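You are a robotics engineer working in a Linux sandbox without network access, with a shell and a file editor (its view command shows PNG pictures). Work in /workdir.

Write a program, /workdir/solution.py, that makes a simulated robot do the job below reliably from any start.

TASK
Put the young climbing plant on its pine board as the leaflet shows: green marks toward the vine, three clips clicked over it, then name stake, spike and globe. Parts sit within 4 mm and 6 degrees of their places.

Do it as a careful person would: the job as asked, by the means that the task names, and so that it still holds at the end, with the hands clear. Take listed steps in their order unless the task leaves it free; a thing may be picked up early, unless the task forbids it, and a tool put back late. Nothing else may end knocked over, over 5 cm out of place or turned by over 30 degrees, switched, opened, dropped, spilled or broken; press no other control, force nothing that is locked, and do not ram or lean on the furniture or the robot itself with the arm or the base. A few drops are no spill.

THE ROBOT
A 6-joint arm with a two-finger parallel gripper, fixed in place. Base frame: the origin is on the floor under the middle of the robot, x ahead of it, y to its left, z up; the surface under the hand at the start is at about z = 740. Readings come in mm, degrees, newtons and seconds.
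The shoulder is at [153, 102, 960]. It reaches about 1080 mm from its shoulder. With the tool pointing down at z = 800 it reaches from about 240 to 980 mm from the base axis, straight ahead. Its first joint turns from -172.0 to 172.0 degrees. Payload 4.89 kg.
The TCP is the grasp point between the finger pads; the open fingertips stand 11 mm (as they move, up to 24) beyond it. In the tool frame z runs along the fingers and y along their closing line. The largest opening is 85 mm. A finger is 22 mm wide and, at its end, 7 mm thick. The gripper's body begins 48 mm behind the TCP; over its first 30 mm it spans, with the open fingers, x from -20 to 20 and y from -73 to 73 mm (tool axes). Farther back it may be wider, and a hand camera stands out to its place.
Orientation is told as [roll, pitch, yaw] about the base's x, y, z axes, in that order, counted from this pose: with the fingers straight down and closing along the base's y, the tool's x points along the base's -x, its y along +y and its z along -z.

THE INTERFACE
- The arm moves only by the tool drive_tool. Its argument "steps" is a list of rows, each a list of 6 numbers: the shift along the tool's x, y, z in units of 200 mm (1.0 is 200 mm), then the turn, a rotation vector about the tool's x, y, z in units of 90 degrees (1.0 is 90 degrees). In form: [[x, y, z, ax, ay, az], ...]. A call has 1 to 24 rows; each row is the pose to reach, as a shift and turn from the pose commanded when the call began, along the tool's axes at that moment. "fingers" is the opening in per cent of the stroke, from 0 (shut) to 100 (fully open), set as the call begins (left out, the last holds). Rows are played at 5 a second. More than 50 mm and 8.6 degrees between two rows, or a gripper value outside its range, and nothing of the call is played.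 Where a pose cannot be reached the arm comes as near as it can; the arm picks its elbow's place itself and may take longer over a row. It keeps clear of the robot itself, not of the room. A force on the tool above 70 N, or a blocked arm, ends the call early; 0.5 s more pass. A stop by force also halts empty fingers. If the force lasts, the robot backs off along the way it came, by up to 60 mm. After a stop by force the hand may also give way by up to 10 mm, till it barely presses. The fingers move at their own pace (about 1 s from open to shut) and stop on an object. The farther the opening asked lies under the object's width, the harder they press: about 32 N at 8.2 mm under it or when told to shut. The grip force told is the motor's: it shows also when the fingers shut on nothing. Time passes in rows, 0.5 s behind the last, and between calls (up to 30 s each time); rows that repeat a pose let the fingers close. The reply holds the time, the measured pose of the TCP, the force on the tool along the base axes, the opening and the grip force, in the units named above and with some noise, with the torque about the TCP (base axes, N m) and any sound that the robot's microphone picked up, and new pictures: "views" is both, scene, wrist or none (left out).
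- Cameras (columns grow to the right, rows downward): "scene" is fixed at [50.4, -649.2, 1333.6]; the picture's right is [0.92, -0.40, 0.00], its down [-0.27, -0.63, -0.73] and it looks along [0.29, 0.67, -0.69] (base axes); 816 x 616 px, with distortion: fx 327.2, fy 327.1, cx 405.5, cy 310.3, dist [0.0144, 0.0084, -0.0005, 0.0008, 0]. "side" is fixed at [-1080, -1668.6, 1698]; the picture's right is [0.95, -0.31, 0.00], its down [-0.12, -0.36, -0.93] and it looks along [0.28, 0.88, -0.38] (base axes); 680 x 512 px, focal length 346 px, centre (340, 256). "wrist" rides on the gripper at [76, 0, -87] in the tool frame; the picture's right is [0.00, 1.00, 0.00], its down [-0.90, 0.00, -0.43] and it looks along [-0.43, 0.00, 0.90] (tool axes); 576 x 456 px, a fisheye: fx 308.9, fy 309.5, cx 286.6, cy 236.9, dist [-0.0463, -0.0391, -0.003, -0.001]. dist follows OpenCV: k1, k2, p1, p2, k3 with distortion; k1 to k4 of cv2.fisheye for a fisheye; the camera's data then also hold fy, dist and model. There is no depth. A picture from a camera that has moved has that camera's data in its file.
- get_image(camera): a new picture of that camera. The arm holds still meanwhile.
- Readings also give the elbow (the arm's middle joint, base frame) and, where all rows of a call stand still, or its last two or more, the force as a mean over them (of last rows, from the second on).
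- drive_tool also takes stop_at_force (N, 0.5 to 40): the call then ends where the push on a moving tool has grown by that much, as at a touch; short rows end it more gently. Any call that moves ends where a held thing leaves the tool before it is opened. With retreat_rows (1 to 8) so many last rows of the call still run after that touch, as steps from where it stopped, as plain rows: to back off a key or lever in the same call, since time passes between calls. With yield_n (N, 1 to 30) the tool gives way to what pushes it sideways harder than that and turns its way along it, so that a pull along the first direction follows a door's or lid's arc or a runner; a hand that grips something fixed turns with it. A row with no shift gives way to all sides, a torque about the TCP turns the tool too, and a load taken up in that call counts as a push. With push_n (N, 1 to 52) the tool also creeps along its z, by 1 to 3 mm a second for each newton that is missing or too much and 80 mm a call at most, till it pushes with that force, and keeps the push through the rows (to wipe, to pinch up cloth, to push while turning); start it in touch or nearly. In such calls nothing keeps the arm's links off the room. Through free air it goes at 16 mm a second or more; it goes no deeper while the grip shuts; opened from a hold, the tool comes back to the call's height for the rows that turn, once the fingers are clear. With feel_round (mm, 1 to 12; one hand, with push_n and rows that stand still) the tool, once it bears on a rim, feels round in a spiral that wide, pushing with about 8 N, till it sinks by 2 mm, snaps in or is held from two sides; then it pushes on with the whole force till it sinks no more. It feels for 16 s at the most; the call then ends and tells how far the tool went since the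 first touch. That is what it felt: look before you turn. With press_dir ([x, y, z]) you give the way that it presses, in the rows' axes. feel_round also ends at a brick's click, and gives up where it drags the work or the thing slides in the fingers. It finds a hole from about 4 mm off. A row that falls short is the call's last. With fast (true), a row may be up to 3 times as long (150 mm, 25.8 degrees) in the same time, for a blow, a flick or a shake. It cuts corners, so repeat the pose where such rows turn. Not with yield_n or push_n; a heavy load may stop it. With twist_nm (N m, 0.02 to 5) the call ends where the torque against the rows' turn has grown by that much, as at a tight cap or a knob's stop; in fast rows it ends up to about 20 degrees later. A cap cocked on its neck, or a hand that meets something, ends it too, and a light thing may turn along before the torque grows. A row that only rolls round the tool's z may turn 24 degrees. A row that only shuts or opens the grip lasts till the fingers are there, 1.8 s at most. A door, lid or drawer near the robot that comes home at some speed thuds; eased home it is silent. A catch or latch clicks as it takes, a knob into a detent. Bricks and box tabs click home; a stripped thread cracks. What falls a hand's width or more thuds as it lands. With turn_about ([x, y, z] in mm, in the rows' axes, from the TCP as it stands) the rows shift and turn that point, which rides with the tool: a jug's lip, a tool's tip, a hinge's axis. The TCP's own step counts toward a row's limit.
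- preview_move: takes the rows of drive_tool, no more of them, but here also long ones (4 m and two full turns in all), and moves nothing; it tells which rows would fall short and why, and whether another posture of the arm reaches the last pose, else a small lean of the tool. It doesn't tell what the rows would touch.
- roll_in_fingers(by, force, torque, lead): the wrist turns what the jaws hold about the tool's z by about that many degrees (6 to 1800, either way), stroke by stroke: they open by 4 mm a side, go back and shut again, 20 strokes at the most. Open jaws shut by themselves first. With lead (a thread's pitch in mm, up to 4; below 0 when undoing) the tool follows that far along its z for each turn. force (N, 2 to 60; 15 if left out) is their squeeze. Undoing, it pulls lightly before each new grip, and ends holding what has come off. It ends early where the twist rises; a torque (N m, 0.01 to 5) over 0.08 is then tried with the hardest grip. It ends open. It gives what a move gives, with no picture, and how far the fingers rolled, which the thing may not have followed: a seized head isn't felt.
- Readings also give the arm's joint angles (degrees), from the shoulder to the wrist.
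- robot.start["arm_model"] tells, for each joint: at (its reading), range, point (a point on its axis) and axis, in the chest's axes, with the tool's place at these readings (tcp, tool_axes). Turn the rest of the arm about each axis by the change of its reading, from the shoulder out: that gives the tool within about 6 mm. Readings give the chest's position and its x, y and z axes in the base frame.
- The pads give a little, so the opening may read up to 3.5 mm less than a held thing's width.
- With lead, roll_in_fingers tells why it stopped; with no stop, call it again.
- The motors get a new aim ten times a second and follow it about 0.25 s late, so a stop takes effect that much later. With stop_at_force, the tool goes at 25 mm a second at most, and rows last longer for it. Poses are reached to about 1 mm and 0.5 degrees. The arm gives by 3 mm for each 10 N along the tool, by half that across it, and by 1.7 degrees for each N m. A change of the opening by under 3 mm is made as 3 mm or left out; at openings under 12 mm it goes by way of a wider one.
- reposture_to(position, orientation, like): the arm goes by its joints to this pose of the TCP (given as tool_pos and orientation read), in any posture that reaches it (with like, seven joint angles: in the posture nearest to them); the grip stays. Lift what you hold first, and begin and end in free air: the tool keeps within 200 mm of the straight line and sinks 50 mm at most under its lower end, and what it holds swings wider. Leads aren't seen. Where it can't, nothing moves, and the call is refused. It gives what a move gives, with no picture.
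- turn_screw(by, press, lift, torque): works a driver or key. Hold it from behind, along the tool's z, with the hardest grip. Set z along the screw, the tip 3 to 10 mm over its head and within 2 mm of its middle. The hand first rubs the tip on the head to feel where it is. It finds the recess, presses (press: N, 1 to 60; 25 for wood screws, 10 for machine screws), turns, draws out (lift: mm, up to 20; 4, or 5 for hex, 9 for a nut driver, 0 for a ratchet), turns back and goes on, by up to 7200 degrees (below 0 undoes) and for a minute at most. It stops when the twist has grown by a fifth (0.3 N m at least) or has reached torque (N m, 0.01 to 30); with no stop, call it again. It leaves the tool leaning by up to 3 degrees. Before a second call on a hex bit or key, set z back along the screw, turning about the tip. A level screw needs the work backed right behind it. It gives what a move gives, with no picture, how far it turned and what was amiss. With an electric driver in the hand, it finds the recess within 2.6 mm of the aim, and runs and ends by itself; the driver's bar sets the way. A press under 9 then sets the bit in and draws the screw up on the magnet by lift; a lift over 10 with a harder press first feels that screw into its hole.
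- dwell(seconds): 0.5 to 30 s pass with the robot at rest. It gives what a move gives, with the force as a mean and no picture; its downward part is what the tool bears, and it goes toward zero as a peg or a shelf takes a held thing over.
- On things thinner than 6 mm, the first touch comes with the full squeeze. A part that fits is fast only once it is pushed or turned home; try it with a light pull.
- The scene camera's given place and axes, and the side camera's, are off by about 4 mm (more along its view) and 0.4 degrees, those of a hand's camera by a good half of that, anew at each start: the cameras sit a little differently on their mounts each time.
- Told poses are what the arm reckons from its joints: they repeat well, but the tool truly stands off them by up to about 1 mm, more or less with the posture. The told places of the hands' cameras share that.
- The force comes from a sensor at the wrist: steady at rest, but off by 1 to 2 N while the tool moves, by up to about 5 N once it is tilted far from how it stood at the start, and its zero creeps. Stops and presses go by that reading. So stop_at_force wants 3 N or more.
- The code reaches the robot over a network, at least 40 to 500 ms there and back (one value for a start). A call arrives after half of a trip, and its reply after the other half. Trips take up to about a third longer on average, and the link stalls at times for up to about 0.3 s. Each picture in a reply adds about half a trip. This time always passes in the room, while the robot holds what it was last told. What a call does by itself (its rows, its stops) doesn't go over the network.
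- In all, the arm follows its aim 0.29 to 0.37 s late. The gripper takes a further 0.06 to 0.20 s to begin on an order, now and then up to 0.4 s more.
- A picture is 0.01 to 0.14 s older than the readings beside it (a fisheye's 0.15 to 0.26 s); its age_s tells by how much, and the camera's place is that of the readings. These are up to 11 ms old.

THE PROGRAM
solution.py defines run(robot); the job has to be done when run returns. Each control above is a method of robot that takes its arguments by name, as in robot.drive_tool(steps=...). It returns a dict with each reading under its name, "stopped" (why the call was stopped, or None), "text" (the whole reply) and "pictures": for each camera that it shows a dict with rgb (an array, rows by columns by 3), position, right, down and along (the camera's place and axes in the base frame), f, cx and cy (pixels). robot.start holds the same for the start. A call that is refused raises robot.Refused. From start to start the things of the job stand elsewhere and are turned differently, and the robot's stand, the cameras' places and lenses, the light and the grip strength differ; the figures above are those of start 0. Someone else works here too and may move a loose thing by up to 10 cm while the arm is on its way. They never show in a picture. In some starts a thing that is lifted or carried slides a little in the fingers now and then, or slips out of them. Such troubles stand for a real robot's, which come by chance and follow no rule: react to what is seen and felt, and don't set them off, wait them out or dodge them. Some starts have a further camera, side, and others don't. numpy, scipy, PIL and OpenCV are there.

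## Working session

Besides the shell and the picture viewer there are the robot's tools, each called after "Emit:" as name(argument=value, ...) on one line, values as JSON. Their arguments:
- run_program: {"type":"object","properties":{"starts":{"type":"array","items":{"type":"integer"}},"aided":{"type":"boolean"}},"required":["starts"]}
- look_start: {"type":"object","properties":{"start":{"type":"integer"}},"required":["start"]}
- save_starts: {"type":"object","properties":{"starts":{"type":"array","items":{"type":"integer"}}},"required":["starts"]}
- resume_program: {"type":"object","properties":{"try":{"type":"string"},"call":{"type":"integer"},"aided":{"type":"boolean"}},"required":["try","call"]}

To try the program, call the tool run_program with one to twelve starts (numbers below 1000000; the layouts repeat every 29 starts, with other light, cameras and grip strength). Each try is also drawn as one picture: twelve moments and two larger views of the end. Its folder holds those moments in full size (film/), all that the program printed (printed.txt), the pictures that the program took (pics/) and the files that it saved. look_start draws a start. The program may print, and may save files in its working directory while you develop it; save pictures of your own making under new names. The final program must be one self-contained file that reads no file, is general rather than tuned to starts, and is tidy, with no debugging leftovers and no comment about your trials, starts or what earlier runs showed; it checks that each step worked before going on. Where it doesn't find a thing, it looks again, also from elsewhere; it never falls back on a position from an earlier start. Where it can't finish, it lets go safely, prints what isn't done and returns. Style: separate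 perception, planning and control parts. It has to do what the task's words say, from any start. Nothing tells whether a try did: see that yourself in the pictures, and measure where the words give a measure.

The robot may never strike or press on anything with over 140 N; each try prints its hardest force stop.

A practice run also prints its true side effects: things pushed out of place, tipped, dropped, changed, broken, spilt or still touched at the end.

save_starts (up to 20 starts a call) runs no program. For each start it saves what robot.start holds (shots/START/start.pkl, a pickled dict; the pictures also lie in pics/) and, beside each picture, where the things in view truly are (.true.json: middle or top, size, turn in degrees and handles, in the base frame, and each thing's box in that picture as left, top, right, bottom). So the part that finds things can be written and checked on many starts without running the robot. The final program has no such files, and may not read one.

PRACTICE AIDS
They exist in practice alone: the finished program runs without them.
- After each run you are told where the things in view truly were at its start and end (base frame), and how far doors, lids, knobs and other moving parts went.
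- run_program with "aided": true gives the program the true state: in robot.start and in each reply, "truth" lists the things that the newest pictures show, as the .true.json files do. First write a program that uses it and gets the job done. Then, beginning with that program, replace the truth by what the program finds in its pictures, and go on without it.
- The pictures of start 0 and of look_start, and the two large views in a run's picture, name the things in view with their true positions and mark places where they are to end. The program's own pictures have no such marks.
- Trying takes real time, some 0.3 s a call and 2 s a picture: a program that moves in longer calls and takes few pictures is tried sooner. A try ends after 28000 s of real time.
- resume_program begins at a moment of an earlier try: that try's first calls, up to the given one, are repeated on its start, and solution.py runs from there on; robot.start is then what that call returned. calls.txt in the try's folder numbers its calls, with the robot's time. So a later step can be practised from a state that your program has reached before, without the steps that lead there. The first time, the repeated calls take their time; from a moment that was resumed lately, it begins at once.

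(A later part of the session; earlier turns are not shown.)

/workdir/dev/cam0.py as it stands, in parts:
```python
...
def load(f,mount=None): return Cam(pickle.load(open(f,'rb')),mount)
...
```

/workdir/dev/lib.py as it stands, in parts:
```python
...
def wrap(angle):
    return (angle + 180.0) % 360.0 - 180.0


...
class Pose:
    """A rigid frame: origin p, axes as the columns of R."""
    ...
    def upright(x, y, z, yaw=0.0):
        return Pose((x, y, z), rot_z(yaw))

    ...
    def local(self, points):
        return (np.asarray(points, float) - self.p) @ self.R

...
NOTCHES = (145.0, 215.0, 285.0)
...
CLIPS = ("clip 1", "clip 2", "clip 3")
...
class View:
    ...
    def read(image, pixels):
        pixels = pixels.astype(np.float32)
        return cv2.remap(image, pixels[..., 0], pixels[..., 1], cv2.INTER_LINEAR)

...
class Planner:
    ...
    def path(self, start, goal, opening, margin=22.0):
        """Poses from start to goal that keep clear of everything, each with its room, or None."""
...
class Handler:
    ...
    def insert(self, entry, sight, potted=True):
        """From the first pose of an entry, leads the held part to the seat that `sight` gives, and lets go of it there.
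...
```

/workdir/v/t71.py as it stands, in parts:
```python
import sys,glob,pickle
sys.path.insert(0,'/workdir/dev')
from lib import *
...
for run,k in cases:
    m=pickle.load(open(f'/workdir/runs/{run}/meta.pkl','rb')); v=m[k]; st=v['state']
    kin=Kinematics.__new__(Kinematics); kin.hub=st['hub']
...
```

```bash
cd /workdir && ls runs/088_start1003/pics | grep png | tr '\n' ' '; echo; awk '$2>395 && $2<470' runs/088_start1003/calls.txt | tr '\n' ';'; echo; cat src/37_scene.py
```

```text
000_scene.png 000_side.png 000_wrist.png 003_wrist.png 006_wrist.png 008_wrist.png 011_wrist.png 013_wrist.png 016_wrist.png 018_wrist.png 022_wrist.png 033_wrist.png 036_wrist.png 039_wrist.png 043_wrist.png 050_wrist.png 054_wrist.png 066_wrist.png 070_wrist.png 078_wrist.png 081_wrist.png 085_wrist.png 095_wrist.png 099_wrist.png 102_wrist.png 110_wrist.png 114_wrist.png 118_wrist.png 128_wrist.png 132_wrist.png 136_wrist.png 144_wrist.png 148_wrist.png 151_wrist.png 164_wrist.png 167_wrist.png 171_wrist.png 183_wrist.png 187_wrist.png 194_wrist.png 197_wrist.png 201_wrist.png 214_wrist.png 217_wrist.png 220_wrist.png 233_wrist.png 235_wrist.png 237_wrist.png 239_wrist.png 244_wrist.png 251_wrist.png 255_wrist.png 259_wrist.png 271_wrist.png 274_wrist.png 277_wrist.png 279_wrist.png 281_wrist.png 283_wrist.png 285_wrist.png 287_wrist.png 289_wrist.png 291_wrist.png 295_wrist.png 297_wrist.png 299_wrist.png 302_wrist.png 304_wrist.png 306_wrist.png 308_wrist.png 310_wrist.png 312_wrist.png 315_wrist.png 317_wrist.png 319_wrist.png 321_wrist.png 323_wrist.png 325_wrist.png 328_wrist.png 330_wrist.png 332_wrist.png 334_wrist.png 336_wrist.png 338_wrist.png 340_wrist.png 342_wrist.png 344_wrist.png 347_wrist.png 349_wrist.png 351_wrist.png 353_wrist.png 355_wrist.png 357_wrist.png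 359_wrist.png 361_wrist.png 364_wrist.png 366_wrist.png 368_wrist.png 370_wrist.png 372_wrist.png 374_wrist.png 376_wrist.png 380_wrist.png 382_wrist.png 384_wrist.png 386_wrist.png 388_wrist.png 390_wrist.png 392_wrist.png 394_wrist.png 396_wrist.png 398_wrist.png 401_wrist.png 403_wrist.png 405_wrist.png 407_wrist.png 
165 395.9 s drive_tool;166 397.2 s drive_tool;167 398.5 s drive_tool;168 398.8 s get_image;169 400.5 s drive_tool;170 401.8 s drive_tool;171 403.2 s drive_tool;172 405.5 s drive_tool;173 407.3 s drive_tool;174 408.6 s drive_tool;175 410.5 s drive_tool;176 412.4 s drive_tool;177 413.8 s drive_tool;178 415.3 s drive_tool;179 416.6 s drive_tool;180 416.8 s get_image;181 419.4 s drive_tool;182 421.3 s drive_tool;183 421.5 s get_image;184 430.1 s drive_tool;185 433.6 s drive_tool;186 433.9 s get_image;187 436.0 s drive_tool;188 437.3 s drive_tool;189 438.7 s drive_tool;190 441.2 s drive_tool;191 443.2 s drive_tool;192 445.3 s drive_tool;193 447.4 s drive_tool;194 449.6 s drive_tool;195 462.1 s drive_tool;196 467.8 s drive_tool;197 468.0 s get_image;


# ======================================================================================
# Perception: what is believed of the parts
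# ======================================================================================

# The share of a part's edges that a picture has to show.
CONVINCING = {"pot": 0.55, "board": 0.5, "plant": 0.45, "clip": 0.55, "stake": 0.55, "spike": 0.55, "globe": 0.55}
FAINT = 0.38
# The share from which on a close look leaves no doubt.
CLEAR = {"pot": 0.0, "board": 0.8, "plant": 0.68, "clip": 0.8, "stake": 0.7, "spike": 0.75, "globe": 0.75}
# How far the filled pot, and each part in it, may stray along and about its own axes.
PLAY = {"pot": (0.4, 0.4, 0.4, 0.02, 0.02, 0.3), "board": (0.8, 0.8, 0.4, 0.8, 0.8, 0.6),
        "plant": (1.0, 1.0, 2.0, 1.0, 0.3, 4.0), "clip": (2.5, 1.0, 1.0, 2, 2, 3), "stake": (0.5, 0.5, 0.3, 0.7, 1.0, 2.0),
        "spike": (0.4, 0.4, 0.8, 0.7, 0.7, 0.01), "globe": (0.6, 0.6, 1.0, 1.5, 1.5, 0.01)}


def convincing(name, sighting):
    """Whether the newest view of a sighting bears it out."""
    return sighting.counts[-1] >= 12 and sighting.shares[-1] >= CONVINCING[kind_of(name)]


def close_shape(name):
    """The shape by which a part is fitted in the hand or in the pot."""
    return SHAPES["leafy plant" if name == "plant" else kind_of(name)]


def unspun(pose):
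    """The pose of a round part without the turn about its own axis, which can't be seen."""
    yaw = bearing(pose.R[:, 2])
    return Pose(pose.p, rot_z(yaw) @ rot_y(pose.tilt) @ rot_z(-yaw if pose.tilt < 30 else 0))


def tab_drop(view, clip, least, most):
    """How far the end face of a clip's tab is seen below its place."""
    drops, merit = np.arange(least, most, 0.1), 1.0
    for edge in (7, -7):
        points = np.stack(np.broadcast_arrays(-21.0, np.linspace(-3.5, 3.5, 8)[:, None], edge - drops), axis=-1)
        above, below = (view.read(view.rgb, view.project(clip(points + side * Z))).mean(axis=0) + 14 for side in (0.3, -0.3))
        merit = merit * np.linalg.norm(np.log(above / below), axis=1)
    return drops[np.argmax(merit)]


class Scene:
    """The believed poses of the mat and the parts, and of the part in the hand."""

    def __init__(self):
        self.mat, self.leaflet = None, None
        self.poses, self.shares = {}, {}
        self.potted = []
        self.held, self.hold = None, None
        self.by_tab, self.level_hold = False, None

    @property
    def loose(self):
        return {name: pose for name, pose in self.poses.items() if name not in self.potted}

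    @property
    def sagging(self):
        """Whether the held clip has drooped too far to be led into a notch."""
        return self.by_tab and self.level_hold.gap_to(self.hold)[1] > 7

    def screens(self, *names):
        """The things that may hide the named parts."""
        things = [(SHAPES[kind_of(other)], pose) for other, pose in self.poses.items() if other not in names]
        return things + [(SHAPES[name], pose) for name, pose in (("holders", self.mat), ("leaflet", self.leaflet)) if pose]

    def in_sight(self, name, eye, target):
        return not any(shape.hides(pose.local(eye), pose.local([target]))[0] for shape, pose in self.screens(name))

    def centre(self, name):
        return self.poses[name](SHAPES[kind_of(name)].centre)

    def landmark(self, name):
        """The point of a part that is best looked at."""
        return self.poses[name]({"pot": (0, 0, SOIL), "plant": (15, 0, 70)}.get(name, SHAPES[kind_of(name)].centre))

    def place(self, name, pose):
        """Notes a part's pose; it takes along what has been put into it."""
        for other in [other for other in self.potted if parent_of(other) == name]:
            self.place(other, pose @ self.poses[name].inverse() @ self.poses[other])
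        if name in CLIPS and pose.tilt > 90:
            pose = pose @ Pose(R=rot_x(180))
        self.poses[name] = unspun(pose) if name in ROUND else pose

    def accept(self, name, sighting):
        """Believes a sighting; False where there is none."""
        if sighting:
            self.place(name, sighting.pose)
            self.shares[name] = sighting.share
        return sighting is not None

    def is_usual(self, name, pose):
        """Whether a pose is one of those in which a part usually rests."""
        local = self.mat.inverse() @ pose
        if name == "stake" and local.gap_to(STAKE_IN_HOLDER)[0] < 8:
            return True
        return any(abs(local.p[2] - ground(local.p) - rest.p[2]) < 2.5 and abs(local.tilt - rest.tilt) < 4
                   for rest, _, _ in RESTS[kind_of(name)])

    def is_plain(self, name):
        """Whether a part is in the pot, or was last seen clearly and resting as usual."""
        return name in self.potted or self.shares[name] >= CLEAR[kind_of(name)] and self.is_usual(name, self.poses[name])

    def swap(self, one, other):
        for known in (self.poses, self.shares):
            known[one], known[other] = known[other], known[one]

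    def lifted(self, name, hold, by_tab):
        self.held, self.hold = name, hold
        self.by_tab, self.level_hold = by_tab, None
        self.forget(name)

    def released(self, pose, potted=False):
        """Notes where the held part was let go; None where that is unknown."""
        if pose is not None:
            self.place(self.held, pose)
        self.potted += [self.held] * potted
        self.held, self.hold = None, None

    def forget(self, name):
        del self.poses[name]
        self.potted = [other for other in self.potted if other != name]

    def fit_mat(self, views, slack):
        freedom = (15, 15, 0.01, 0.01, 0.01, 2)
        self.mat = fit_shape(SHAPES["mat"], views, self.mat, freedom, self.screens(), slack).pose

    def fit_holders(self, view, near):
        """Corrects the mat's place by the holders that a close view shows near a point."""
        others = [screen for screen in self.screens() if screen[0] is not SHAPES["holders"]]
        sighting = fit_shape(SHAPES["holders"], [view], self.mat, (4, 4, 0.01, 0.01, 0.01, 0.2), others, 5.0, Pose(near))
        if sighting.count >= 12 and sighting.share > 0.5:
            self.mat = sighting.pose

    def fit(self, name, views, guess, freedom, slack=4.0, frame=None):
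        return fit_shape(SHAPES[kind_of(name)], views, guess, freedom, self.screens(name), slack, frame)

    def fit_resting(self, name, views, guess, slack=5.0):
        """Fits a part that rests on the bench, level if that explains the views, else at any slant."""
        kind = kind_of(name)
        pivot = Pose(guess.p if guess.tilt < 30 else guess(SHAPES[kind].centre))
        beside = (np.abs(self.mat.local(pivot.p)[:2]) - MAT_HALF).max()
        lying = self._lying_like(kind, guess)
        if lying:
            best = self.fit(name, views, lying, (8, 8, 0.1, 0.2, 0.2, 8), slack, Pose(lying(SHAPES[kind].centre)))
        elif guess.tilt > 30 or kind == "stake":
            best = self.fit(name, views, guess, (6, 6, 1.0, 3, 3, 8), slack, pivot)
        else:
            height = MAT_TOP - MAT_THICK * (beside > 0) + RESTS[kind][0][0].p[2]
            level = Pose.upright(*guess.p[:2], height, guess.yaw)
            if name == "pot" and self.potted:
                return self.fit_filled_pot(views, level, slack)
            best = self.fit(name, views, level, (8, 8, 0.4, 0.1, 0.1, 8), slack, Pose(level.p))
        odd = kind == "clip" and beside > -25 or not self.is_usual(name, guess)
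        if name != "pot" and (odd or best.share < (0.65 if len(views) == 1 else CLEAR[kind])):
            for start in (guess, best.pose):
                other = self.fit(name, views, start, (8, 8, 4, 10, 10, 8), slack, pivot)
                best = other if other.share > best.share + (0.02 if odd else 0.1) else best
        return best

    def _lying_like(self, kind, pose):
        """The way in which a small part lies plainly on the mat or the bench, where that is close to a pose."""
        middle = self.mat.local(pose(SHAPES[kind].centre))
        height = ground(middle)
        for rest, _, _ in RESTS[kind] if kind in ("stake",) + ROUND and height in (0, -MAT_THICK) else ():
            lying = Pose((0, 0, height), rot_z(bearing(pose.R[:, 2]) - self.mat.yaw)) @ rest
            error = middle - lying(SHAPES[kind].centre)
            if rest.tilt > 30 and abs(error[2]) < 7 and np.abs(np.abs(pose.R[2]) - np.abs(rest.R[2])).max() < 0.2:
                return self.mat @ lying.shifted(error * (1, 1, 0))
        return None

    def fit_filled_pot(self, views, guess, slack):
        """Fits the pot together with what stands in it."""
        within = {name: self.poses["pot"].inverse() @ self.poses[name] for name in ["pot"] + self.potted}
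        pieces = [(material, pose(corners)) for name, pose in within.items() for material, corners in PIECES[kind_of(name)]]
        return fit_shape(Shape(pieces), views, guess, (8, 8, 0.1, 0.02, 0.02, 8), self.screens(*within), slack)

    def track(self, name, views, slack=5.0):
        """Refits a part near its believed pose. False where the newest view doesn't show it there."""
        guess = self.poses[name]
        if name in self.potted:
            guess = guess if name == "plant" else seat_of(name, self.poses)
            sighting = fit_shape(close_shape(name), views, guess, PLAY[kind_of(name)], self.screens(name), slack)
        elif name == "pot" and self.potted:
            steady = Pose.upright(*guess.p[:2], MAT_TOP, guess.yaw)
            sighting = self.fit(name, views, steady, PLAY["pot"], min(slack, 3.0))
            if sighting.share < 0.75:
                moved = self.fit(name, views, self.fit_resting(name, views, guess, 7.0).pose, PLAY["pot"], 2.0)
                sighting = moved if moved.count > 60 and moved.share > sighting.share + 0.1 else sighting
        else:
            sighting = self.fit_resting(name, views, guess, slack)
        if not convincing(name, sighting):
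            sighting = None if name in self.potted else self._second_opinion(name, views[-1], sighting)
        return self.accept(name, sighting)

    def _second_opinion(self, name, view, sighting):
        """Upholds a doubtful sighting where the newest view alone agrees with it or, as in glare, shows nothing better."""
        if sighting.counts[-1] < 12:
            return None
        rival = self.fit(name, [view], sighting.pose, (10, 10, 0.5, 0.5, 0.5, 10), 10.0, Pose(sighting.pose.p))
        if convincing(name, rival) and np.all(np.less(rival.pose.gap_to(sighting.pose), (3, 4))):
            return rival
        return sighting if sighting.shares[-1] > max(FAINT, rival.share - 0.15) else None

    def find(self, name, views, near=None, bar=0.0):
        """Searches the whole bench, or round a point, for a part that rests as usual; its share has to beat `bar`."""
        return self.accept(name, self._sight_resting(name, views, near, max(bar, CONVINCING[kind_of(name)] + 0.1)))

    def trace_of(self, name, views):
        """The likeliest place of a part that the views show too faintly to be sure of it, if any."""
        sighting = self._sight_resting(name, views, None, FAINT)
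        return sighting and sighting.pose(SHAPES[kind_of(name)].centre)

    def _sight_resting(self, name, views, near, bar):
        kind = kind_of(name)
        chart = Chart(views, self.mat, *self._area(name, near), 2.5, self.screens(name))
        count = 8 if kind in ("clip", "stake") else 3
        guesses = [(score, guess) for score, guess in chart.guesses(kind, count) if score > 0.25]
        if kind == "stake":
            guesses.insert(0, (0.6, self.mat @ STAKE_IN_HOLDER))
        if name == "pot" and self.potted:
            guesses += [(score, Pose(guess.p, self.poses["pot"].R @ rot_z(turn)))
                        for score, guess in guesses for turn in (0, 10, -10, 22, -22)]
        return self._choose(name, guesses, functools.partial(self.fit_resting, name, views, slack=7.0), bar)

    def find_fallen(self, name, views, near=None, bar=0.0):
        """Searches for a part that may lie in any way and on anything; its share has to beat `bar`."""
        kind = kind_of(name)
        middle, half = self._area(name, near)
        top = 420 if near is not None or kind in ("board", "plant") else 160
        low, high = np.append(middle - half, -MAT_THICK), np.append(middle + half, top)
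        volume = Volume(views, self.mat, low, high, self.screens(name))

        def fit(guess):
            return self.fit(name, views, guess, np.full(6, 8.0), 7.0, Pose(guess(SHAPES[kind].centre)))

        return self.accept(name, self._choose(name, volume.guesses(kind, 8), fit, max(bar, 0.6), enough=2.0))

    def refind(self, name, views, places, share=0.0):
        """Searches round some places (None: anywhere) for the pose, upright or fallen, that beats `share` by most."""
        ways = (self.find, self.find_fallen) if name != "pot" and len(views) > 1 else (self.find,)
        for near, find in itertools.product(places, ways):
            if share < CLEAR[kind_of(name)] + 0.05 and find(name, views, near, share + 0.04):
                share = self.shares[name]
        return share > 0

    def _area(self, name, near):
        """The middle and the half sides of the area to be searched, in the mat's frame."""
        if near is None:
            return np.array([20, 0]), np.array([260, 560])
        return self.mat.local(near)[:2], np.full(2, 140 + SHAPES[kind_of(name)].reach)

    def _choose(self, name, guesses, fit, bar, enough=1.5):
        """The best of the fitted guesses that shows enough of its edges, above the bench and at a free place, if any."""
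        best, found = 0.0, None
        for score, guess in guesses:
            if best < min(enough, score + 1) and not self._taken(name, guess):
                sighting = fit(guess)
                points = self.mat.local(sighting.pose(BLOBS[kind_of(name)].points))
                over_bench = np.all(np.abs(points[:, :2]) < np.add(MAT_HALF, 30), axis=1)
                sunk = points[over_bench, 2].min(initial=0) < -MAT_THICK - 6
                if (sighting.count >= 15 and sighting.share >= bar and score + sighting.share > best
                        and not sunk and not self._taken(name, sighting.pose)):
                    best, found = score + sighting.share, sighting
        return found

    def _taken(self, name, pose):
        """Whether the leaflet or another part is already known to be there."""
        centre = pose(SHAPES[kind_of(name)].centre)
        if self.leaflet and self.leaflet.local(centre)[0] > -5 and abs(self.leaflet.local(centre)[1]) < 235:
            return True
        return any(np.linalg.norm(self.centre(other) - centre) < 18 for other in self.poses if other != name)

    def follow(self, view, but=None):
        """Looks for the small loose parts that are no longer where this view should show them."""
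        for name in [name for name in self.loose if name != but and name in CLIPS + ROUND]:
            matches = Matches(view, SHAPES[kind_of(name)], self.poses[name], self.screens(name), 3)
            near = np.linalg.norm(self.centre(name) - view.pose.p) < 400
            if near and matches.count >= 30 and matches.share() < 0.3 and not self.track(name, [view]):
                self.find(name, [view], self.centre(name), bar=0.8)

    def weigh(self, view):
        """Refits the part in the hand, which may have slid."""
        self.hold = self._drooped_hold(view) if self.by_tab else self._fitted_hold(view)
        view.screens.append((SHAPES[kind_of(self.held)], view.tool @ self.hold))

    def _drooped_hold(self, view):
        """A clip that is held by its tab comes up level; after that it can only droop, round a line behind the tab."""
        if self.level_hold is None:
            self.level_hold = self.hold @ Pose(-tab_drop(view, view.tool @ self.hold, -1.0, 1.0) * Z)
        drop = max(tab_drop(view, view.tool @ self.level_hold, -1.0, 5.0) - 0.1, 0.0)
        return self.level_hold @ Pose(-1.85 * drop * Z, rot_y(3.0 * drop))

    def _fitted_hold(self, view):
        shape, guess = close_shape(self.held), view.tool @ self.hold
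        frame = view.tool @ Pose((0, 0, 14))

        def merit(sighting):
            slide = sighting.pose(guess.local(frame.p)) - frame.p
            return sighting.share - 0.03 * flat(slide) - 0.012 * abs(slide[2]) - 0.005 * sighting.pose.gap_to(guess)[1]

        best = fit_shape(shape, [view], guess, np.ones(6), slack=0.0)
        near = fit_shape(shape, [view], guess, (1.0, 0.3, 1.0, 0.7, 1.0, 0.7), slack=2.5, frame=frame)
        best = near if near.share > best.share + (-0.02 if self.held == "globe" else 0.04) else best
        if best.share < 0.75:
            starts = [frame.nudged((0, 0, 0, 0, tilt, 0)) @ frame.inverse() @ guess for tilt in (0, -8, 8)]
            slid = max((fit_shape(shape, [view], start, (reach, 0.6, reach, 2, 12, 2), slack=9.0, frame=frame)
                        for start in starts for reach in (2.5, 8)), key=merit)
            best = slid if merit(slid) > merit(best) + 0.08 else best
        return view.tool.inverse() @ best.pose if convincing(self.held, best) else self.hold
```

```bash
cd /workdir && cat > v/mont.py <<'E'
import sys,glob,cv2,numpy as np
run=sys.argv[1]; want=[int(a) for a in sys.argv[2:]]
calls=[l.split() for l in open(f'/workdir/runs/{run}/calls.txt')]
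imgs=[int(c[0]) for c in calls if c[3]=='get_image']
pics=sorted(p for p in glob.glob(f'/workdir/runs/{run}/pics/*.png') if not p.split('/')[-1].startswith('000'))
M=dict(zip(imgs,pics))
if not want: print([(c[0],c[1]) for c in calls if c[3]=='get_image']); sys.exit()
T=[]
for k in want:
    im=cv2.resize(cv2.imread(M[k]),(576,456)); cv2.putText(im,str(k),(5,22),0,.8,(0,255,255),2); T.append(im)
while len(T)%3: T.append(T[0]*0)
cv2.imwrite('/workdir/v/a.png',np.vstack([np.hstack(T[i:i+3]) for i in range(0,len(T),3)]))
E
python3 v/mont.py 088_start1003
```

```text
[('3', '4.9'), ('5', '14.1'), ('7', '16.6'), ('9', '19.2'), ('11', '21.7'), ('13', '44.8'), ('15', '49.6'), ('18', '57.5'), ('26', '77.2'), ('28', '82.1'), ('30', '88.3'), ('33', '93.5'), ('39', '103.9'), ('42', '113.5'), ('51', '135.1'), ('54', '142.6'), ('61', '154.8'), ('63', '162.0'), ('67', '167.0'), ('75', '183.1'), ('78', '193.2'), ('81', '199.3'), ('88', '212.0'), ('91', '227.8'), ('95', '233.0'), ('103', '248.1'), ('106', '262.1'), ('110', '272.5'), ('117', '284.4'), ('120', '298.4'), ('123', '302.0'), ('135', '320.0'), ('138', '324.6'), ('141', '337.6'), ('152', '368.3'), ('155', '375.7'), ('162', '387.3'), ('164', '393.8'), ('168', '398.8'), ('180', '416.8'), ('183', '421.5'), ('186', '433.9'), ('197', '468.0'), ('199', '471.4'), ('201', '475.4'), ('203', '480.6'), ('207', '493.1'), ('214', '506.1'), ('217', '518.0'), ('221', '522.8'), ('233', '540.5'), ('236', '545.2'), ('238', '548.1'), ('240', '551.9'), ('242', '555.8'), ('244', '559.2'), ('246', '563.5'), ('248', '566.1'), ('250', '570.8'), ('252', '573.4'), ('255', '584.9'), ('257', '587.9'), ('259', '592.9'), ('261', '626.2'), ('263', '631.9'), ('265', '634.8'), ('267', '637.3'), ('269', '653.1'), ('271', '657.2'), ('273', '659.7'), ('275', '662.3'),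 ('277', '680.1'), ('279', '683.6'), ('281', '688.0'), ('283', '690.6'), ('285', '695.1'), ('287', '697.7'), ('289', '706.5'), ('291', '709.1'), ('293', '712.4'), ('295', '716.3'), ('297', '725.9'), ('299', '728.5'), ('301', '731.1'), ('303', '735.7'), ('305', '748.9'), ('307', '752.4'), ('309', '756.8'), ('311', '759.4'), ('313', '762.8'), ('315', '765.4'), ('317', '773.8'), ('319', '776.4'), ('321', '779.5'), ('323', '784.2'), ('325', '794.5'), ('327', '797.3'), ('329', '799.9'), ('331', '804.5'), ('334', '819.7'), ('336', '823.2'), ('338', '827.6'), ('340', '830.2'), ('342', '834.4'), ('344', '837.0'), ('346', '845.5'), ('348', '848.1'), ('350', '851.1'), ('352', '855.7'), ('354', '865.1'), ('356', '867.7'), ('358', '870.4'), ('360', '874.5')]
```

```bash
cd /workdir && python3 v/mont.py 088_start1003 207 214 217 221 233 236 238 240 242
```

```text
(no output)
```

View /workdir/v/a.png

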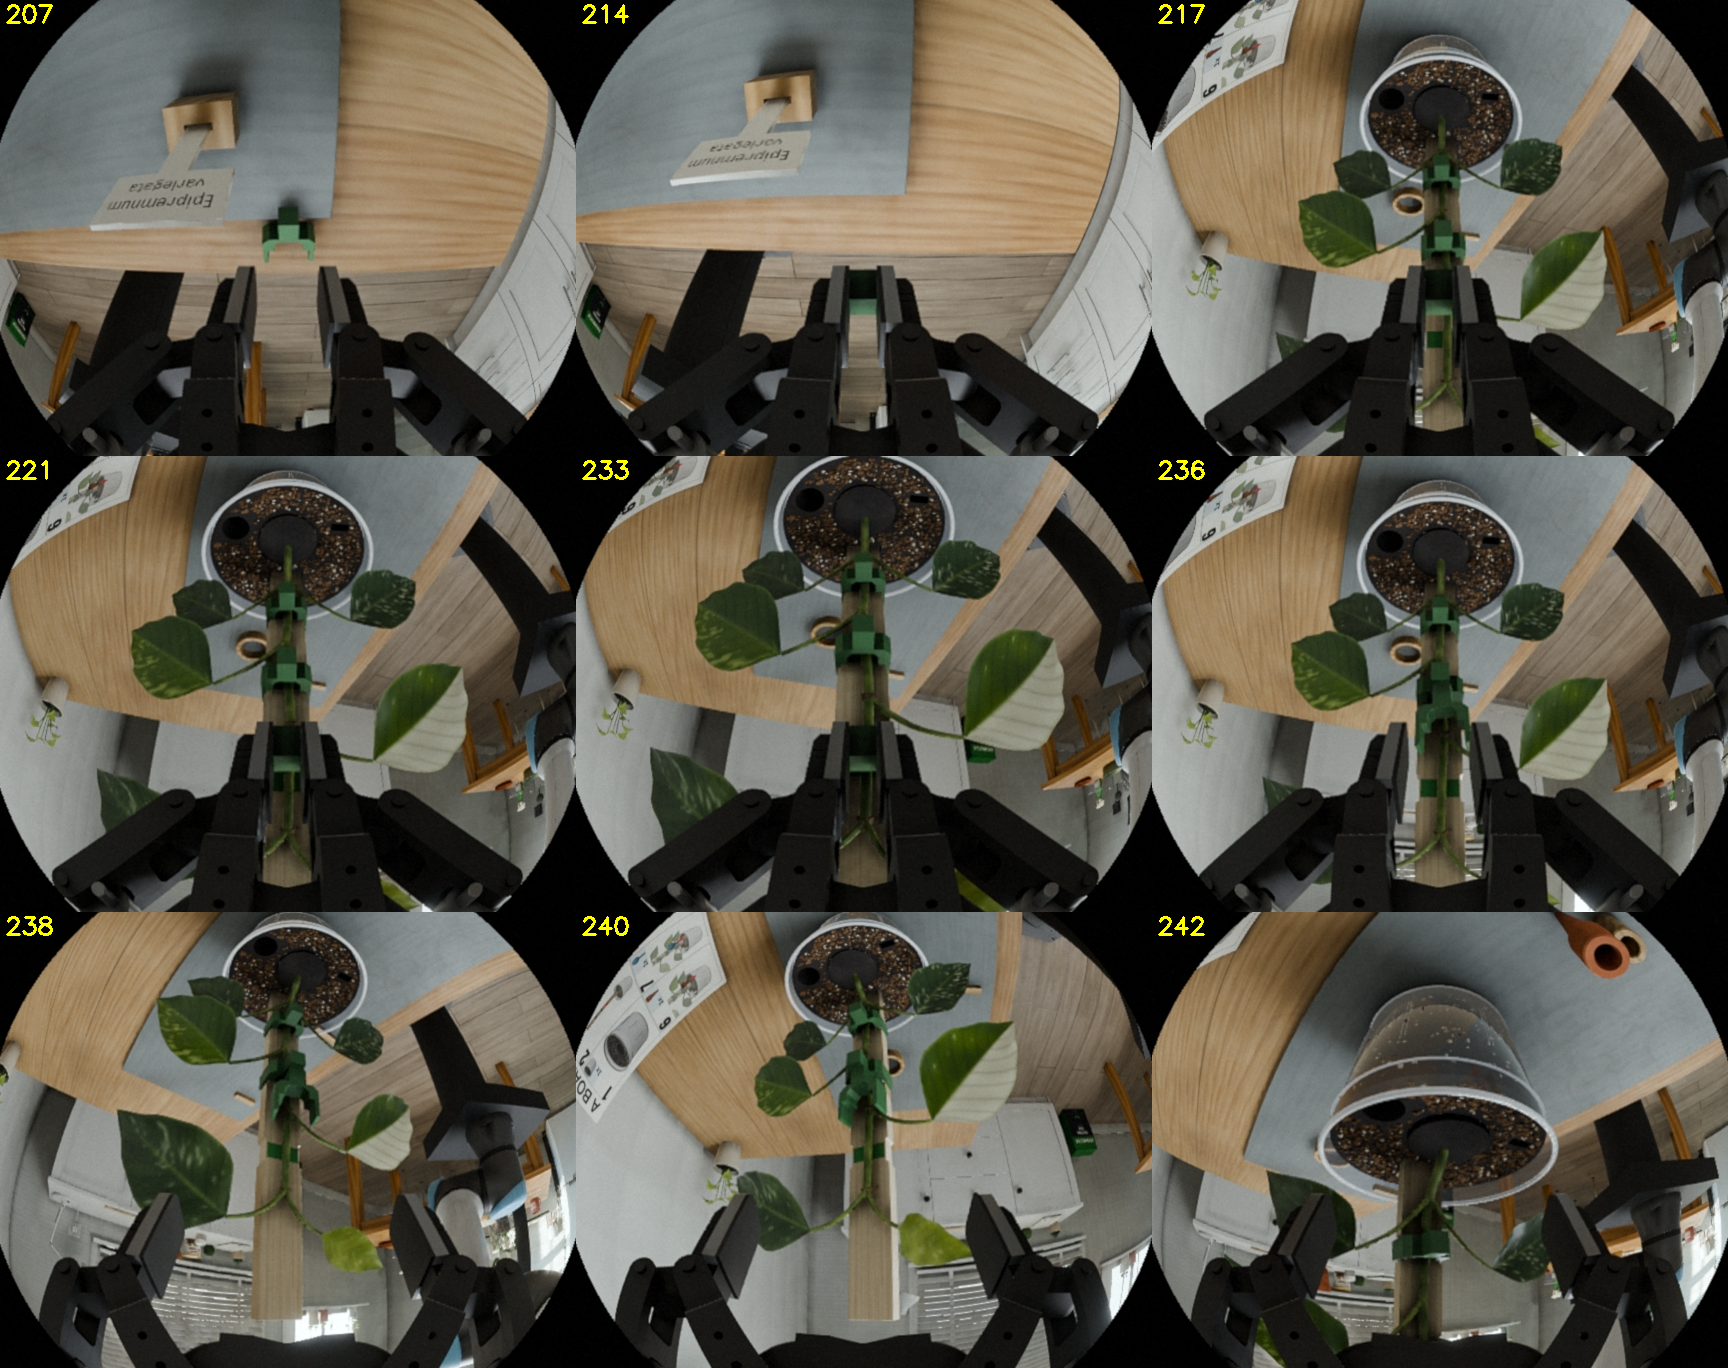

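```bash
cd /workdir && grep -l "is not in its place" runs/0[5-8]*/printed.txt | tr '\n' ' '; grep -B16 -A3 "is not in its place" runs/086_start149/printed.txt | cut -c1-250
```

```text
runs/052_start1/printed.txt runs/054_start24/printed.txt runs/086_start149/printed.txt runs/088_start1003/printed.txt runs/088_start1005/printed.txt [198 415s]  move line<insert<seat F [4.  2.9 1.2] w 12.0 g 27.7 p [753.2, 4.9, 1013.3] 
[199 415s] weigh clip 2 0/0 e[ 0.4  0.1 -1. ] y-0.3 t89/91 d [ 0.   0.  -1.   0.   0.9  0. ] is_home<insert
[199 415s] track pot ok 0.89/215 e[-0.2  1.5  0.3] y0.3 t0/0 sight_seat<is_home
[199 415s] track board ok 0.81/56 e[ 0.1  0.8 -0.3] y0.2 t89/89 sight_seat<is_home
[200 417s]  move grip<release<insert F [4.1 2.9 2. ] w 26.1 g 0.0 p [753.2, 4.8, 1013.2] 
[202 419s] track pot ok 0.76/204 e[-0.1  1.6  0.5] y0.3 t0/0 sits<seat
[202 419s] track board ok 0.75/89 e[ 0.5  0.9 -0.7] y0.3 t90/90 sits<seat
[202 419s] track clip 2 ok 0.59/53 e[ 1.9 11.  68.7] y-3.5 t84/90 sits<seat
[202 419s] SITS clip 2 True [9.8 6.9]
[203 428s]  move travel<click<fit_clip F [2.8 9.  0.4] w 63.9 g 0.1 p [800.0, 207.3, 1231.9] 
[205 433s] track pot ok 0.64/288 e[0.2 1.  1.7] y0.4 t0/0 sight_seat<click
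[205 433s] track board ok 0.88/129 e[ 2.3 -1.   1.1] y-0.2 t89/90 sight_seat<click
[205 433s] track clip 2 NO 0.01/137 e[ 3.7  9.1 70.4] y-4.0 t84/90 click<fit_clip
[206 433s] track pot ok 0.67/150 e[0.5 0.5 1.6] y0.4 t0/0 sits<click
[206 433s] track board ok 0.89/134 e[ 2.4 -1.1  1. ] y-0.1 t89/90 sits<click
[206 433s] track clip 2 NO 0.04/135 e[ 3.9  9.  70.4] y-3.9 t84/90 sits<click
clip 2: the clip 2 is not in its place
[207 446s]  move travel<look_at<look_closely F [-7.   5.5  2.5] w 84.9 g 0.0 p [568.9, -315.4, 1165.6] 
[208 451s]  move travel<look_at<look_closely F [-1.7  0.   0.2] w 84.9 g 0.1 p [851.3, -212.8, 940.9] 
[209 454s]  move travel<look_at<look_closely F [2.1 1.1 2.5] w 84.9 g 0.1 p [799.3, -38.4, 937.8] 
```

```bash
cd /workdir && cat > v/t72.py <<'E'
import sys,glob,pickle,re
sys.path.insert(0,'/workdir/dev')
from lib import *
up=lambda x: None if x is None else Pose(*x)
rows=[]
for f in sorted(glob.glob('/workdir/runs/0[5-9]*/meta.pkl')):
    try: m=pickle.load(open(f,'rb'))
    except Exception: continue
    ks=sorted(k for k in m if isinstance(k,int))
    txt=open(f.replace('meta.pkl','printed.txt')).read().splitlines()
    for a,b in zip(ks,ks[1:]):
        v=m[a]
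        if not v['where'].startswith('is_home') or not m[b]['where'].startswith('sits') or not v['truth']: continue
        st=v['state']; name=st['held']
        def rel(T):
            B=[t for t in T if 'pine' in t['name']]; C=[t for t in T if 'clip' in t['name']]; P=[t for t in T if 'climb' in t['name']]
            if not B or not C: return None
            F=Pose.upright(*B[0]['centre'],B[0]['yaw']+90); z=NOTCHES[CLIPS.index(name)]-200
            c=min(C,key=lambda t:np.linalg.norm(F.local(t['centre'])-(-13,0,z)))
            return np.r_[F.local(c['centre'])-(-13,0,z),wrap(c['yaw']-B[0]['yaw']),c['tilt']], (np.r_[F.local(P[0]['centre'])[:2],wrap(P[0]['yaw']-B[0]['yaw'])] if P else np.zeros(3))
        r1,r2=rel(v['truth']),rel(m[b]['truth'])
        if r1 is None or r2 is None: continue
        last=[l for l in txt if l.startswith(f'[{a-1} ')]
        rows.append((f.split('/')[-2],name,r1[0],r2[0],r1[1],'stopped' in ''.join(last),a))
pickle.dump(rows,open('/workdir/v/homes.pkl','wb'))
A=np.array([r[2] for r in rows]); B=np.array([r[3] for r in rows])
np.set_printoptions(precision=1,suppress=True,linewidth=200)
print(len(rows)); print('held',np.percentile(A,[0,2,10,50,90,98,100],axis=0)); print('after',np.percentile(B,[0,2,10,50,90,98,100],axis=0))
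print('stopped',np.mean([r[5] for r in rows]))
for r in sorted(rows,key=lambda r:r[3][0])[:12]+sorted(rows,key=lambda r:r[2][0])[:12]+[r for r in rows if abs(r[3][2])>4]: print(*r)
E
python3 v/t72.py
```

```text
285
held [[  -3.4   -1.4   -1.  -180.    87. ]
 [  -3.1   -1.     0.    -1.    88. ]
 [  -2.8   -0.7    0.     0.    89. ]
 [  -1.1   -0.     0.     0.    90. ]
 [  -0.     0.6    1.     1.    91. ]
 [   0.7    1.     1.     1.    92. ]
 [   1.8    1.2    1.   179.    93. ]]
after [[  -3.6   -1.1  -70.  -180.    89. ]
 [  -3.1   -0.8    0.    -1.    89. ]
 [  -2.5   -0.5    0.    -1.    89. ]
 [  -1.3    0.     0.     0.    90. ]
 [  -0.9    0.5    0.     0.    90. ]
 [  -0.2    0.8    0.     1.    90. ]
 [   0.     1.     0.   179.    90. ]]
stopped 0.05263157894736842
083_start132 clip 1 [-2.7 -0.2  1.   0.  93. ] [-3.6  0.3  0.   0.  89. ] [-40.7   0.9   1. ] False 175
078_start118 clip 2 [-2.1 -0.1 -1.   1.  91. ] [-3.3  0.7  0.   1.  90. ] [-36.6   1.9   0. ] True 230
087_start142 clip 1 [-2.2  0.1  0.   0.  90. ] [-3.2 -0.3  0.  -1.  89. ] [-40.3   0.3   1. ] False 147
053_start19 clip 1 [-2.1  0.2  0.   1.  90. ] [-3.1  0.   0.   0.  89. ] [-41.3  -0.    1. ] False 153
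083_start133 clip 3 [-2.6 -0.7  0.   1.  89. ] [-3.1  0.2  0.   0.  90. ] [-39.4   1.   -1. ] True 268
085_start145 clip 1 [-2.8  1.   0.   0.  90. ] [-3.1 -0.4  0.   0.  89. ] [-40.8  -0.   -1. ] False 149
057_start25 clip 1 [-2.1  0.7  0.  -1.  90. ] [-3.1  0.6  0.   0.  89. ] [-41.3   1.4   0. ] False 146
085_start143 clip 1 [-3.   0.1  0.   1.  90. ] [-3.   0.1  0.   0.  89. ] [-42.    0.9   1. ] False 138
085_start141 clip 1 [-3.  -0.8  0.   1.  90. ] [-3.   0.2  0.   0.  89. ] [-42.   -0.2   1. ] False 148
063_start110 clip 1 [-3. -0.  0.  0. 90.] [-3. -0.  0.  0. 89.] [-43.  -0.   0.] False 112
078_start121 clip 3 [-1. -0.  0.  0. 87.] [-3. -0.  0.  0. 90.] [-40.   1.   0.] False 239
063_start105 clip 1 [-2.8  0.4  1.   0.  91. ] [-2.8  0.1  0.   1.  89. ] [-42.4   1.2  -1. ] False 152
063_start104 clip 1 [-3.4 -0.1  1.   0.  90. ] [-2.6  0.5  0.   0.  89. ] [-42.6   1.    1. ] False 161
083_start134 clip 1 [-3.4 -0.4  0.   1.  90. ] [-2.8  0.4  0.   1.  89. ] [-42.2  -0.2   0. ] False 168
052_start1 clip 2 [-3.3  0.1  1.   0.  88. ] [ -0.1   0.5 -70.    0.   90. ] [-42.  -1.   0.] False 176
053_start13 clip 1 [-3.3  0.2  1.   0.  91. ] [-0.1 -0.3  0.   0.  90. ] [-41.8   0.8   0. ] False 133
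063_start103 clip 1 [-3.1  0.9  0.   0.  91. ] [-0.4 -0.4  0.   0.  90. ] [-41.2   1.6   0. ] False 149
078_start113 clip 1 [-3.1 -0.9  0.   1.  90. ] [-2.6  0.4  0.   0.  89. ] [-42.5  -1.1  -1. ] False 142
085_start144 clip 1 [-3.1  0.9  0.   0.  90. ] [-1.3  0.1  0.   0.  89. ] [-43.    2.4  -1. ] False 157
053_start15 clip 1 [-3.1 -0.   0.  -1.  88. ] [-2.   0.8  0.  -1.  89. ] [-42.4  -0.8   0. ] False 155
083_start126 clip 1 [-3.1 -0.   0.   0.  90. ] [-2.1 -0.2  0.   0.  89. ] [-41.4  -1.    0. ] False 152
086_start155 clip 1 [-3.1 -0.   0.   0.  90. ] [-2.1 -0.2  0.   0.  89. ] [-43.3   0.3   1. ] False 155
078_start118 clip 1 [-3.1 -0.2  1.   1.  91. ] [-2.1 -0.1  0.   0.  89. ] [-41.4   0.2   0. ] False 165
052_start12 clip 1 [-3.1  0.5  0.   0.  89. ] [-1.8  0.1  0.   0.  89. ] [-42.1   0.3  -1. ] False 128
052_start1 clip 2 [-3.3  0.1  1.   0.  88. ] [ -0.1   0.5 -70.    0.   90. ] [-42.  -1.   0.] False 176
086_start149 clip 2 [-2.5  0.3  1.   1.  91. ] [ -0.6  -0.3 -70.    0.   90. ] [-40.5   0.2   2. ] False 199
```

```bash
cd /workdir && cat > v/t73.py <<'E'
import pickle,numpy as np
rows=pickle.load(open('/workdir/v/homes.pkl','rb'))
np.set_printoptions(precision=1,suppress=True,linewidth=200)
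for c in ('clip 1','clip 2','clip 3'):
    R=[r for r in rows if r[1]==c]
    print(c,len(R),'held x',np.percentile([r[2][0] for r in R],[0,5,25,50,75,95,100]),'after x',np.percentile([r[3][0] for r in R],[0,5,25,50,75,95,100]),'stopped',np.mean([r[5] for r in R]).round(2),'plant',np.percentile([r[4][0] for r in R],[0,25,50,75,100]))
    for r in sorted(R,key=lambda r:r[2][0])[:8]: print('   ',*r)
E
python3 v/t73.py; grep -B12 "is not in its place" runs/052_start1/printed.txt | cut -c1-200 | head -30;  grep -B26 "is not in its place" runs/086_start149/printed.txt | cut -c1-200 | head -12
```

```text
clip 1 96 held x [-3.4 -3.1 -2.8 -2.3 -2.1 -2.  -1.6] after x [-3.6 -3.1 -2.4 -2.1 -2.  -1.3 -0.1] stopped 0.03 plant [-43.3 -42.1 -41.6 -41.1 -37.3]
    063_start104 clip 1 [-3.4 -0.1  1.   0.  90. ] [-2.6  0.5  0.   0.  89. ] [-42.6   1.    1. ] False 161
    083_start134 clip 1 [-3.4 -0.4  0.   1.  90. ] [-2.8  0.4  0.   1.  89. ] [-42.2  -0.2   0. ] False 168
    053_start13 clip 1 [-3.3  0.2  1.   0.  91. ] [-0.1 -0.3  0.   0.  90. ] [-41.8   0.8   0. ] False 133
    063_start103 clip 1 [-3.1  0.9  0.   0.  91. ] [-0.4 -0.4  0.   0.  90. ] [-41.2   1.6   0. ] False 149
    078_start113 clip 1 [-3.1 -0.9  0.   1.  90. ] [-2.6  0.4  0.   0.  89. ] [-42.5  -1.1  -1. ] False 142
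    085_start144 clip 1 [-3.1  0.9  0.   0.  90. ] [-1.3  0.1  0.   0.  89. ] [-43.    2.4  -1. ] False 157
    053_start15 clip 1 [-3.1 -0.   0.  -1.  88. ] [-2.   0.8  0.  -1.  89. ] [-42.4  -0.8   0. ] False 155
    083_start126 clip 1 [-3.1 -0.   0.   0.  90. ] [-2.1 -0.2  0.   0.  89. ] [-41.4  -1.    0. ] False 152
clip 2 95 held x [-3.3 -2.2 -1.3 -1.  -0.9 -0.1 -0. ] after x [-3.3 -2.1 -1.3 -1.1 -0.9 -0.2  0. ] stopped 0.07 plant [-42.3 -41.4 -41.  -40.5 -36.6]
    052_start1 clip 2 [-3.3  0.1  1.   0.  88. ] [ -0.1   0.5 -70.    0.   90. ] [-42.  -1.   0.] False 176
    063_start111 clip 2 [-2.7 -0.2  0.   1.  89. ] [-1.3  0.3  0.   0.  90. ] [-40.7   0.9   0. ] True 180
    085_start144 clip 2 [-2.6 -0.4  0.   0.  89. ] [-2.6 -0.4  0.   0.  90. ] [-39.4   0.7  -1. ] True 202
    086_start149 clip 2 [-2.5  0.3  1.   1.  91. ] [ -0.6  -0.3 -70.    0.   90. ] [-40.5   0.2   2. ] False 199
    085_start142 clip 2 [-2.2 -0.2  0.   1.  90. ] [-2.6  0.7  0.   0.  90. ] [-38.5   0.4   2. ] True 205
    078_start118 clip 2 [-2.1 -0.1 -1.   1.  91. ] [-3.3  0.7  0.   1.  90. ] [-36.6   1.9   0. ] True 230
    086_start155 clip 2 [-2.1 -0.2  0.  -1.  91. ] [-2.   0.8  0.  -1.  90. ] [-39.3  -0.2   0. ] True 200
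    083_start128 clip 2 [-1.9 -0.1  0.   0.  91. ] [-0.9  0.3  0.   0.  90. ] [-42.   -1.5   0. ] False 200
clip 3 94 held x [-2.7 -2.  -0.6 -0.2  0.   0.8  1.8] after x [-3.1 -2.4 -1.5 -1.2 -1.  -0.9 -0.3] stopped 0.05 plant [-41.4 -40.7 -40.3 -39.8 -37.6]
    063_start111 clip 3 [-2.7 -0.2  0.   0.  90. ] [-2.7 -0.2  0.   0.  90. ] [-38.5   1.    0. ] True 247
    083_start133 clip 3 [-2.6 -0.7  0.   1.  89. ] [-3.1  0.2  0.   0.  90. ] [-39.4   1.   -1. ] True 268
    078_start117 clip 3 [-2.5  0.   0.  -1.  91. ] [-1.6 -0.2  0.   0.  90. ] [-37.6  -1.3   1. ] True 224
    083_start126 clip 3 [-2.   0.8  0.   0.  91. ] [-2.1 -0.2  0.   0.  90. ] [-39.2   0.8   0. ] True 269
    063_start105 clip 3 [-2.  -0.5  0.   1.  91. ] [-1.4  0.3  0.   1.  90. ] [-40.2   0.1   0. ] False 263
    086_start156 clip 3 [-2.  -0.5  0.   1.  91. ] [-2.   0.5  0.   0.  90. ] [-40.   -0.4   1. ] False 377
    052_start4 clip 3 [-1.6  0.   0.   1.  92. ] [-1.6  0.   0.   0.  90. ] [-40.2   1.1   1. ] False 276
    063_start101 clip 3 [-1.4 -0.1  1.   1.  91. ] [-2.8  0.2  0.   0.  90. ] [-40.2   0.6   0. ] False 271
[176 344s] track board ok 0.85/57 e[ 0.1  0.2 -0.1] y0.4 t89/89 sight_seat<is_home
[177 346s]  move grip<release<insert F [-2.3 -0.2  0. ] w 25.7 g 0.1 p [787.1, 21.9, 1015.7] 
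[179 348s] track pot ok 0.77/202 e[0.1 1.2 0.6] y0.4 t0/0 sits<seat
[179 348s] track board ok 0.72/96 e[-0.7  1.1 -0.5] y0.4 t90/90 sits<seat
[179 348s] track clip 2 NO 0.45/75 e[-0.9  2.  69.2] y0.5 t90/90 sits<seat
[180 350s]  move travel<look_at<sits F [-2.2  0.5  0.5] w 85.0 g 0.1 p [794.5, -20.5, 1072.0] 
[181 350s] track pot ok 0.76/161 e[0.3 0.9 0.3] y0.5 t0/0 sits<seat
[181 350s] track board ok 0.71/119 e[-0.5  0.5 -0.7] y0.5 t90/90 sits<seat
[181 350s] track clip 2 NO 0.15/105 e[-0.7  1.4 69. ] y0.6 t90/90 sits<seat
[183 352s] track pot ok 0.72/145 e[0.5 0.4 0.5] y0.6 t0/0 sits<seat
[183 352s] track board ok 0.71/108 e[-0.1  0.4 -0.7] y0.5 t90/90 sits<seat
[183 352s] track clip 2 NO 0.18/138 e[-0.3  1.3 69.1] y0.6 t90/90 sits<seat
clip 2: the clip 2 is not in its place
[189 401s] weigh clip 2 0/0 e[ 0.3 -0.2 -1.1] y-0.6 t89/91 d [ 0.   0.  -1.   0.   0.9  0. ] insert<seat
[189 401s] track pot ok 0.88/207 e[-0.2  1.5  0.5] y0.4 t0/0 sight_seat<insert
[189 401s] track board ok 0.69/56 e[-0.1 -0.  -0.3] y0.4 t89/90 sight_seat<insert
[191 405s]  move line<insert<seat F [3.5 2.3 2.8] w 12.0 g 27.3 p [771.9, -13.6, 1012.9] 
[192 406s]  move line<insert<seat F [3.7 2.8 2.5] w 12.0 g 28.4 p [769.8, -5.8, 1013.4] 
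[193 408s]  move line<insert<seat F [3.6 2.6 2.6] w 12.0 g 27.1 p [766.3, -6.8, 1013.7] 
[194 409s]  move line<insert<seat F [3.6 3.4 2.7] w 12.0 g 27.5 p [760.9, -8.4, 1013.4] 
[195 411s]  move line<insert<seat F [4.3 3.3 2.2] w 12.0 g 27.9 p [755.6, -8.7, 1013.4] 
[196 412s]  move line<insert<seat F [4.2 2.8 2.3] w 12.0 g 27.0 p [755.6, -5.1, 1013.1] 
[197 414s]  move line<insert<seat F [4.2 2.9 1.1] w 12.0 g 28.0 p [753.7, 1.8, 1013.8] 
[198 415s]  move line<insert<seat F [4.  2.9 1.2] w 12.0 g 27.7 p [753.2, 4.9, 1013.3] 
[199 415s] weigh clip 2 0/0 e[ 0.4  0.1 -1. ] y-0.3 t89/91 d [ 0.   0.  -1.   0.   0.9  0. ] is_home<insert
```

```bash
cd /workdir && python3 v/mont.py 088_start1005 | tr -d "'" | cut -c1-1500
```

```text
[(3, 4.0), (5, 13.8), (7, 16.7), (9, 19.5), (11, 22.1), (13, 46.1), (15, 50.6), (18, 59.1), (26, 82.6), (28, 87.1), (30, 93.1), (33, 99.7), (40, 112.2), (42, 117.7), (51, 138.1), (54, 143.4), (61, 155.9), (64, 164.7), (73, 186.1), (77, 197.7), (84, 210.1), (86, 218.8), (90, 224.3), (98, 241.1), (100, 246.2), (103, 252.8), (109, 264.6), (111, 272.2), (115, 278.2), (123, 293.8), (125, 301.8), (128, 309.8), (135, 322.1), (137, 327.6), (141, 332.9), (153, 352.2), (156, 357.2), (159, 368.6), (170, 398.8), (173, 406.5), (182, 424.9), (184, 428.3), (187, 435.9), (194, 447.7), (197, 457.0), (201, 462.2), (213, 481.0), (216, 486.1), (220, 506.9), (231, 539.0), (233, 543.2), (235, 547.5), (237, 552.8), (240, 559.5), (247, 572.8), (249, 578.6), (258, 598.1), (262, 609.4), (269, 622.0), (271, 625.5), (275, 630.8), (287, 650.0), (290, 655.0), (292, 657.7), (294, 661.0), (296, 665.1), (298, 668.9), (300, 672.5), (302, 675.7), (304, 678.6), (306, 681.6), (308, 686.1), (310, 688.6), (312, 694.1), (314, 709.5), (317, 718.0), (319, 721.6), (321, 725.0), (324, 743.6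), (331, 756.2), (334, 771.2), (342, 789.6), (346, 801.0), (353, 813.8), (355, 818.1), (359, 823.4), (371, 842.2), (374, 847.3), (377, 856.5), (388, 884.5), (390, 888.9), (393, 895.4), (399, 906.6), (401, 911.0), (408, 920.8), (417, 936.6), (419, 940.8), (422, 948.7), (429, 961.2), (431, 967.6), (438, 977.4), (446, 991.8), (448, 996.0), (451, 1003.4), (458, 1015.9), (460, 1021.2), (467, 1031.1), (476, 1047.4)]
```

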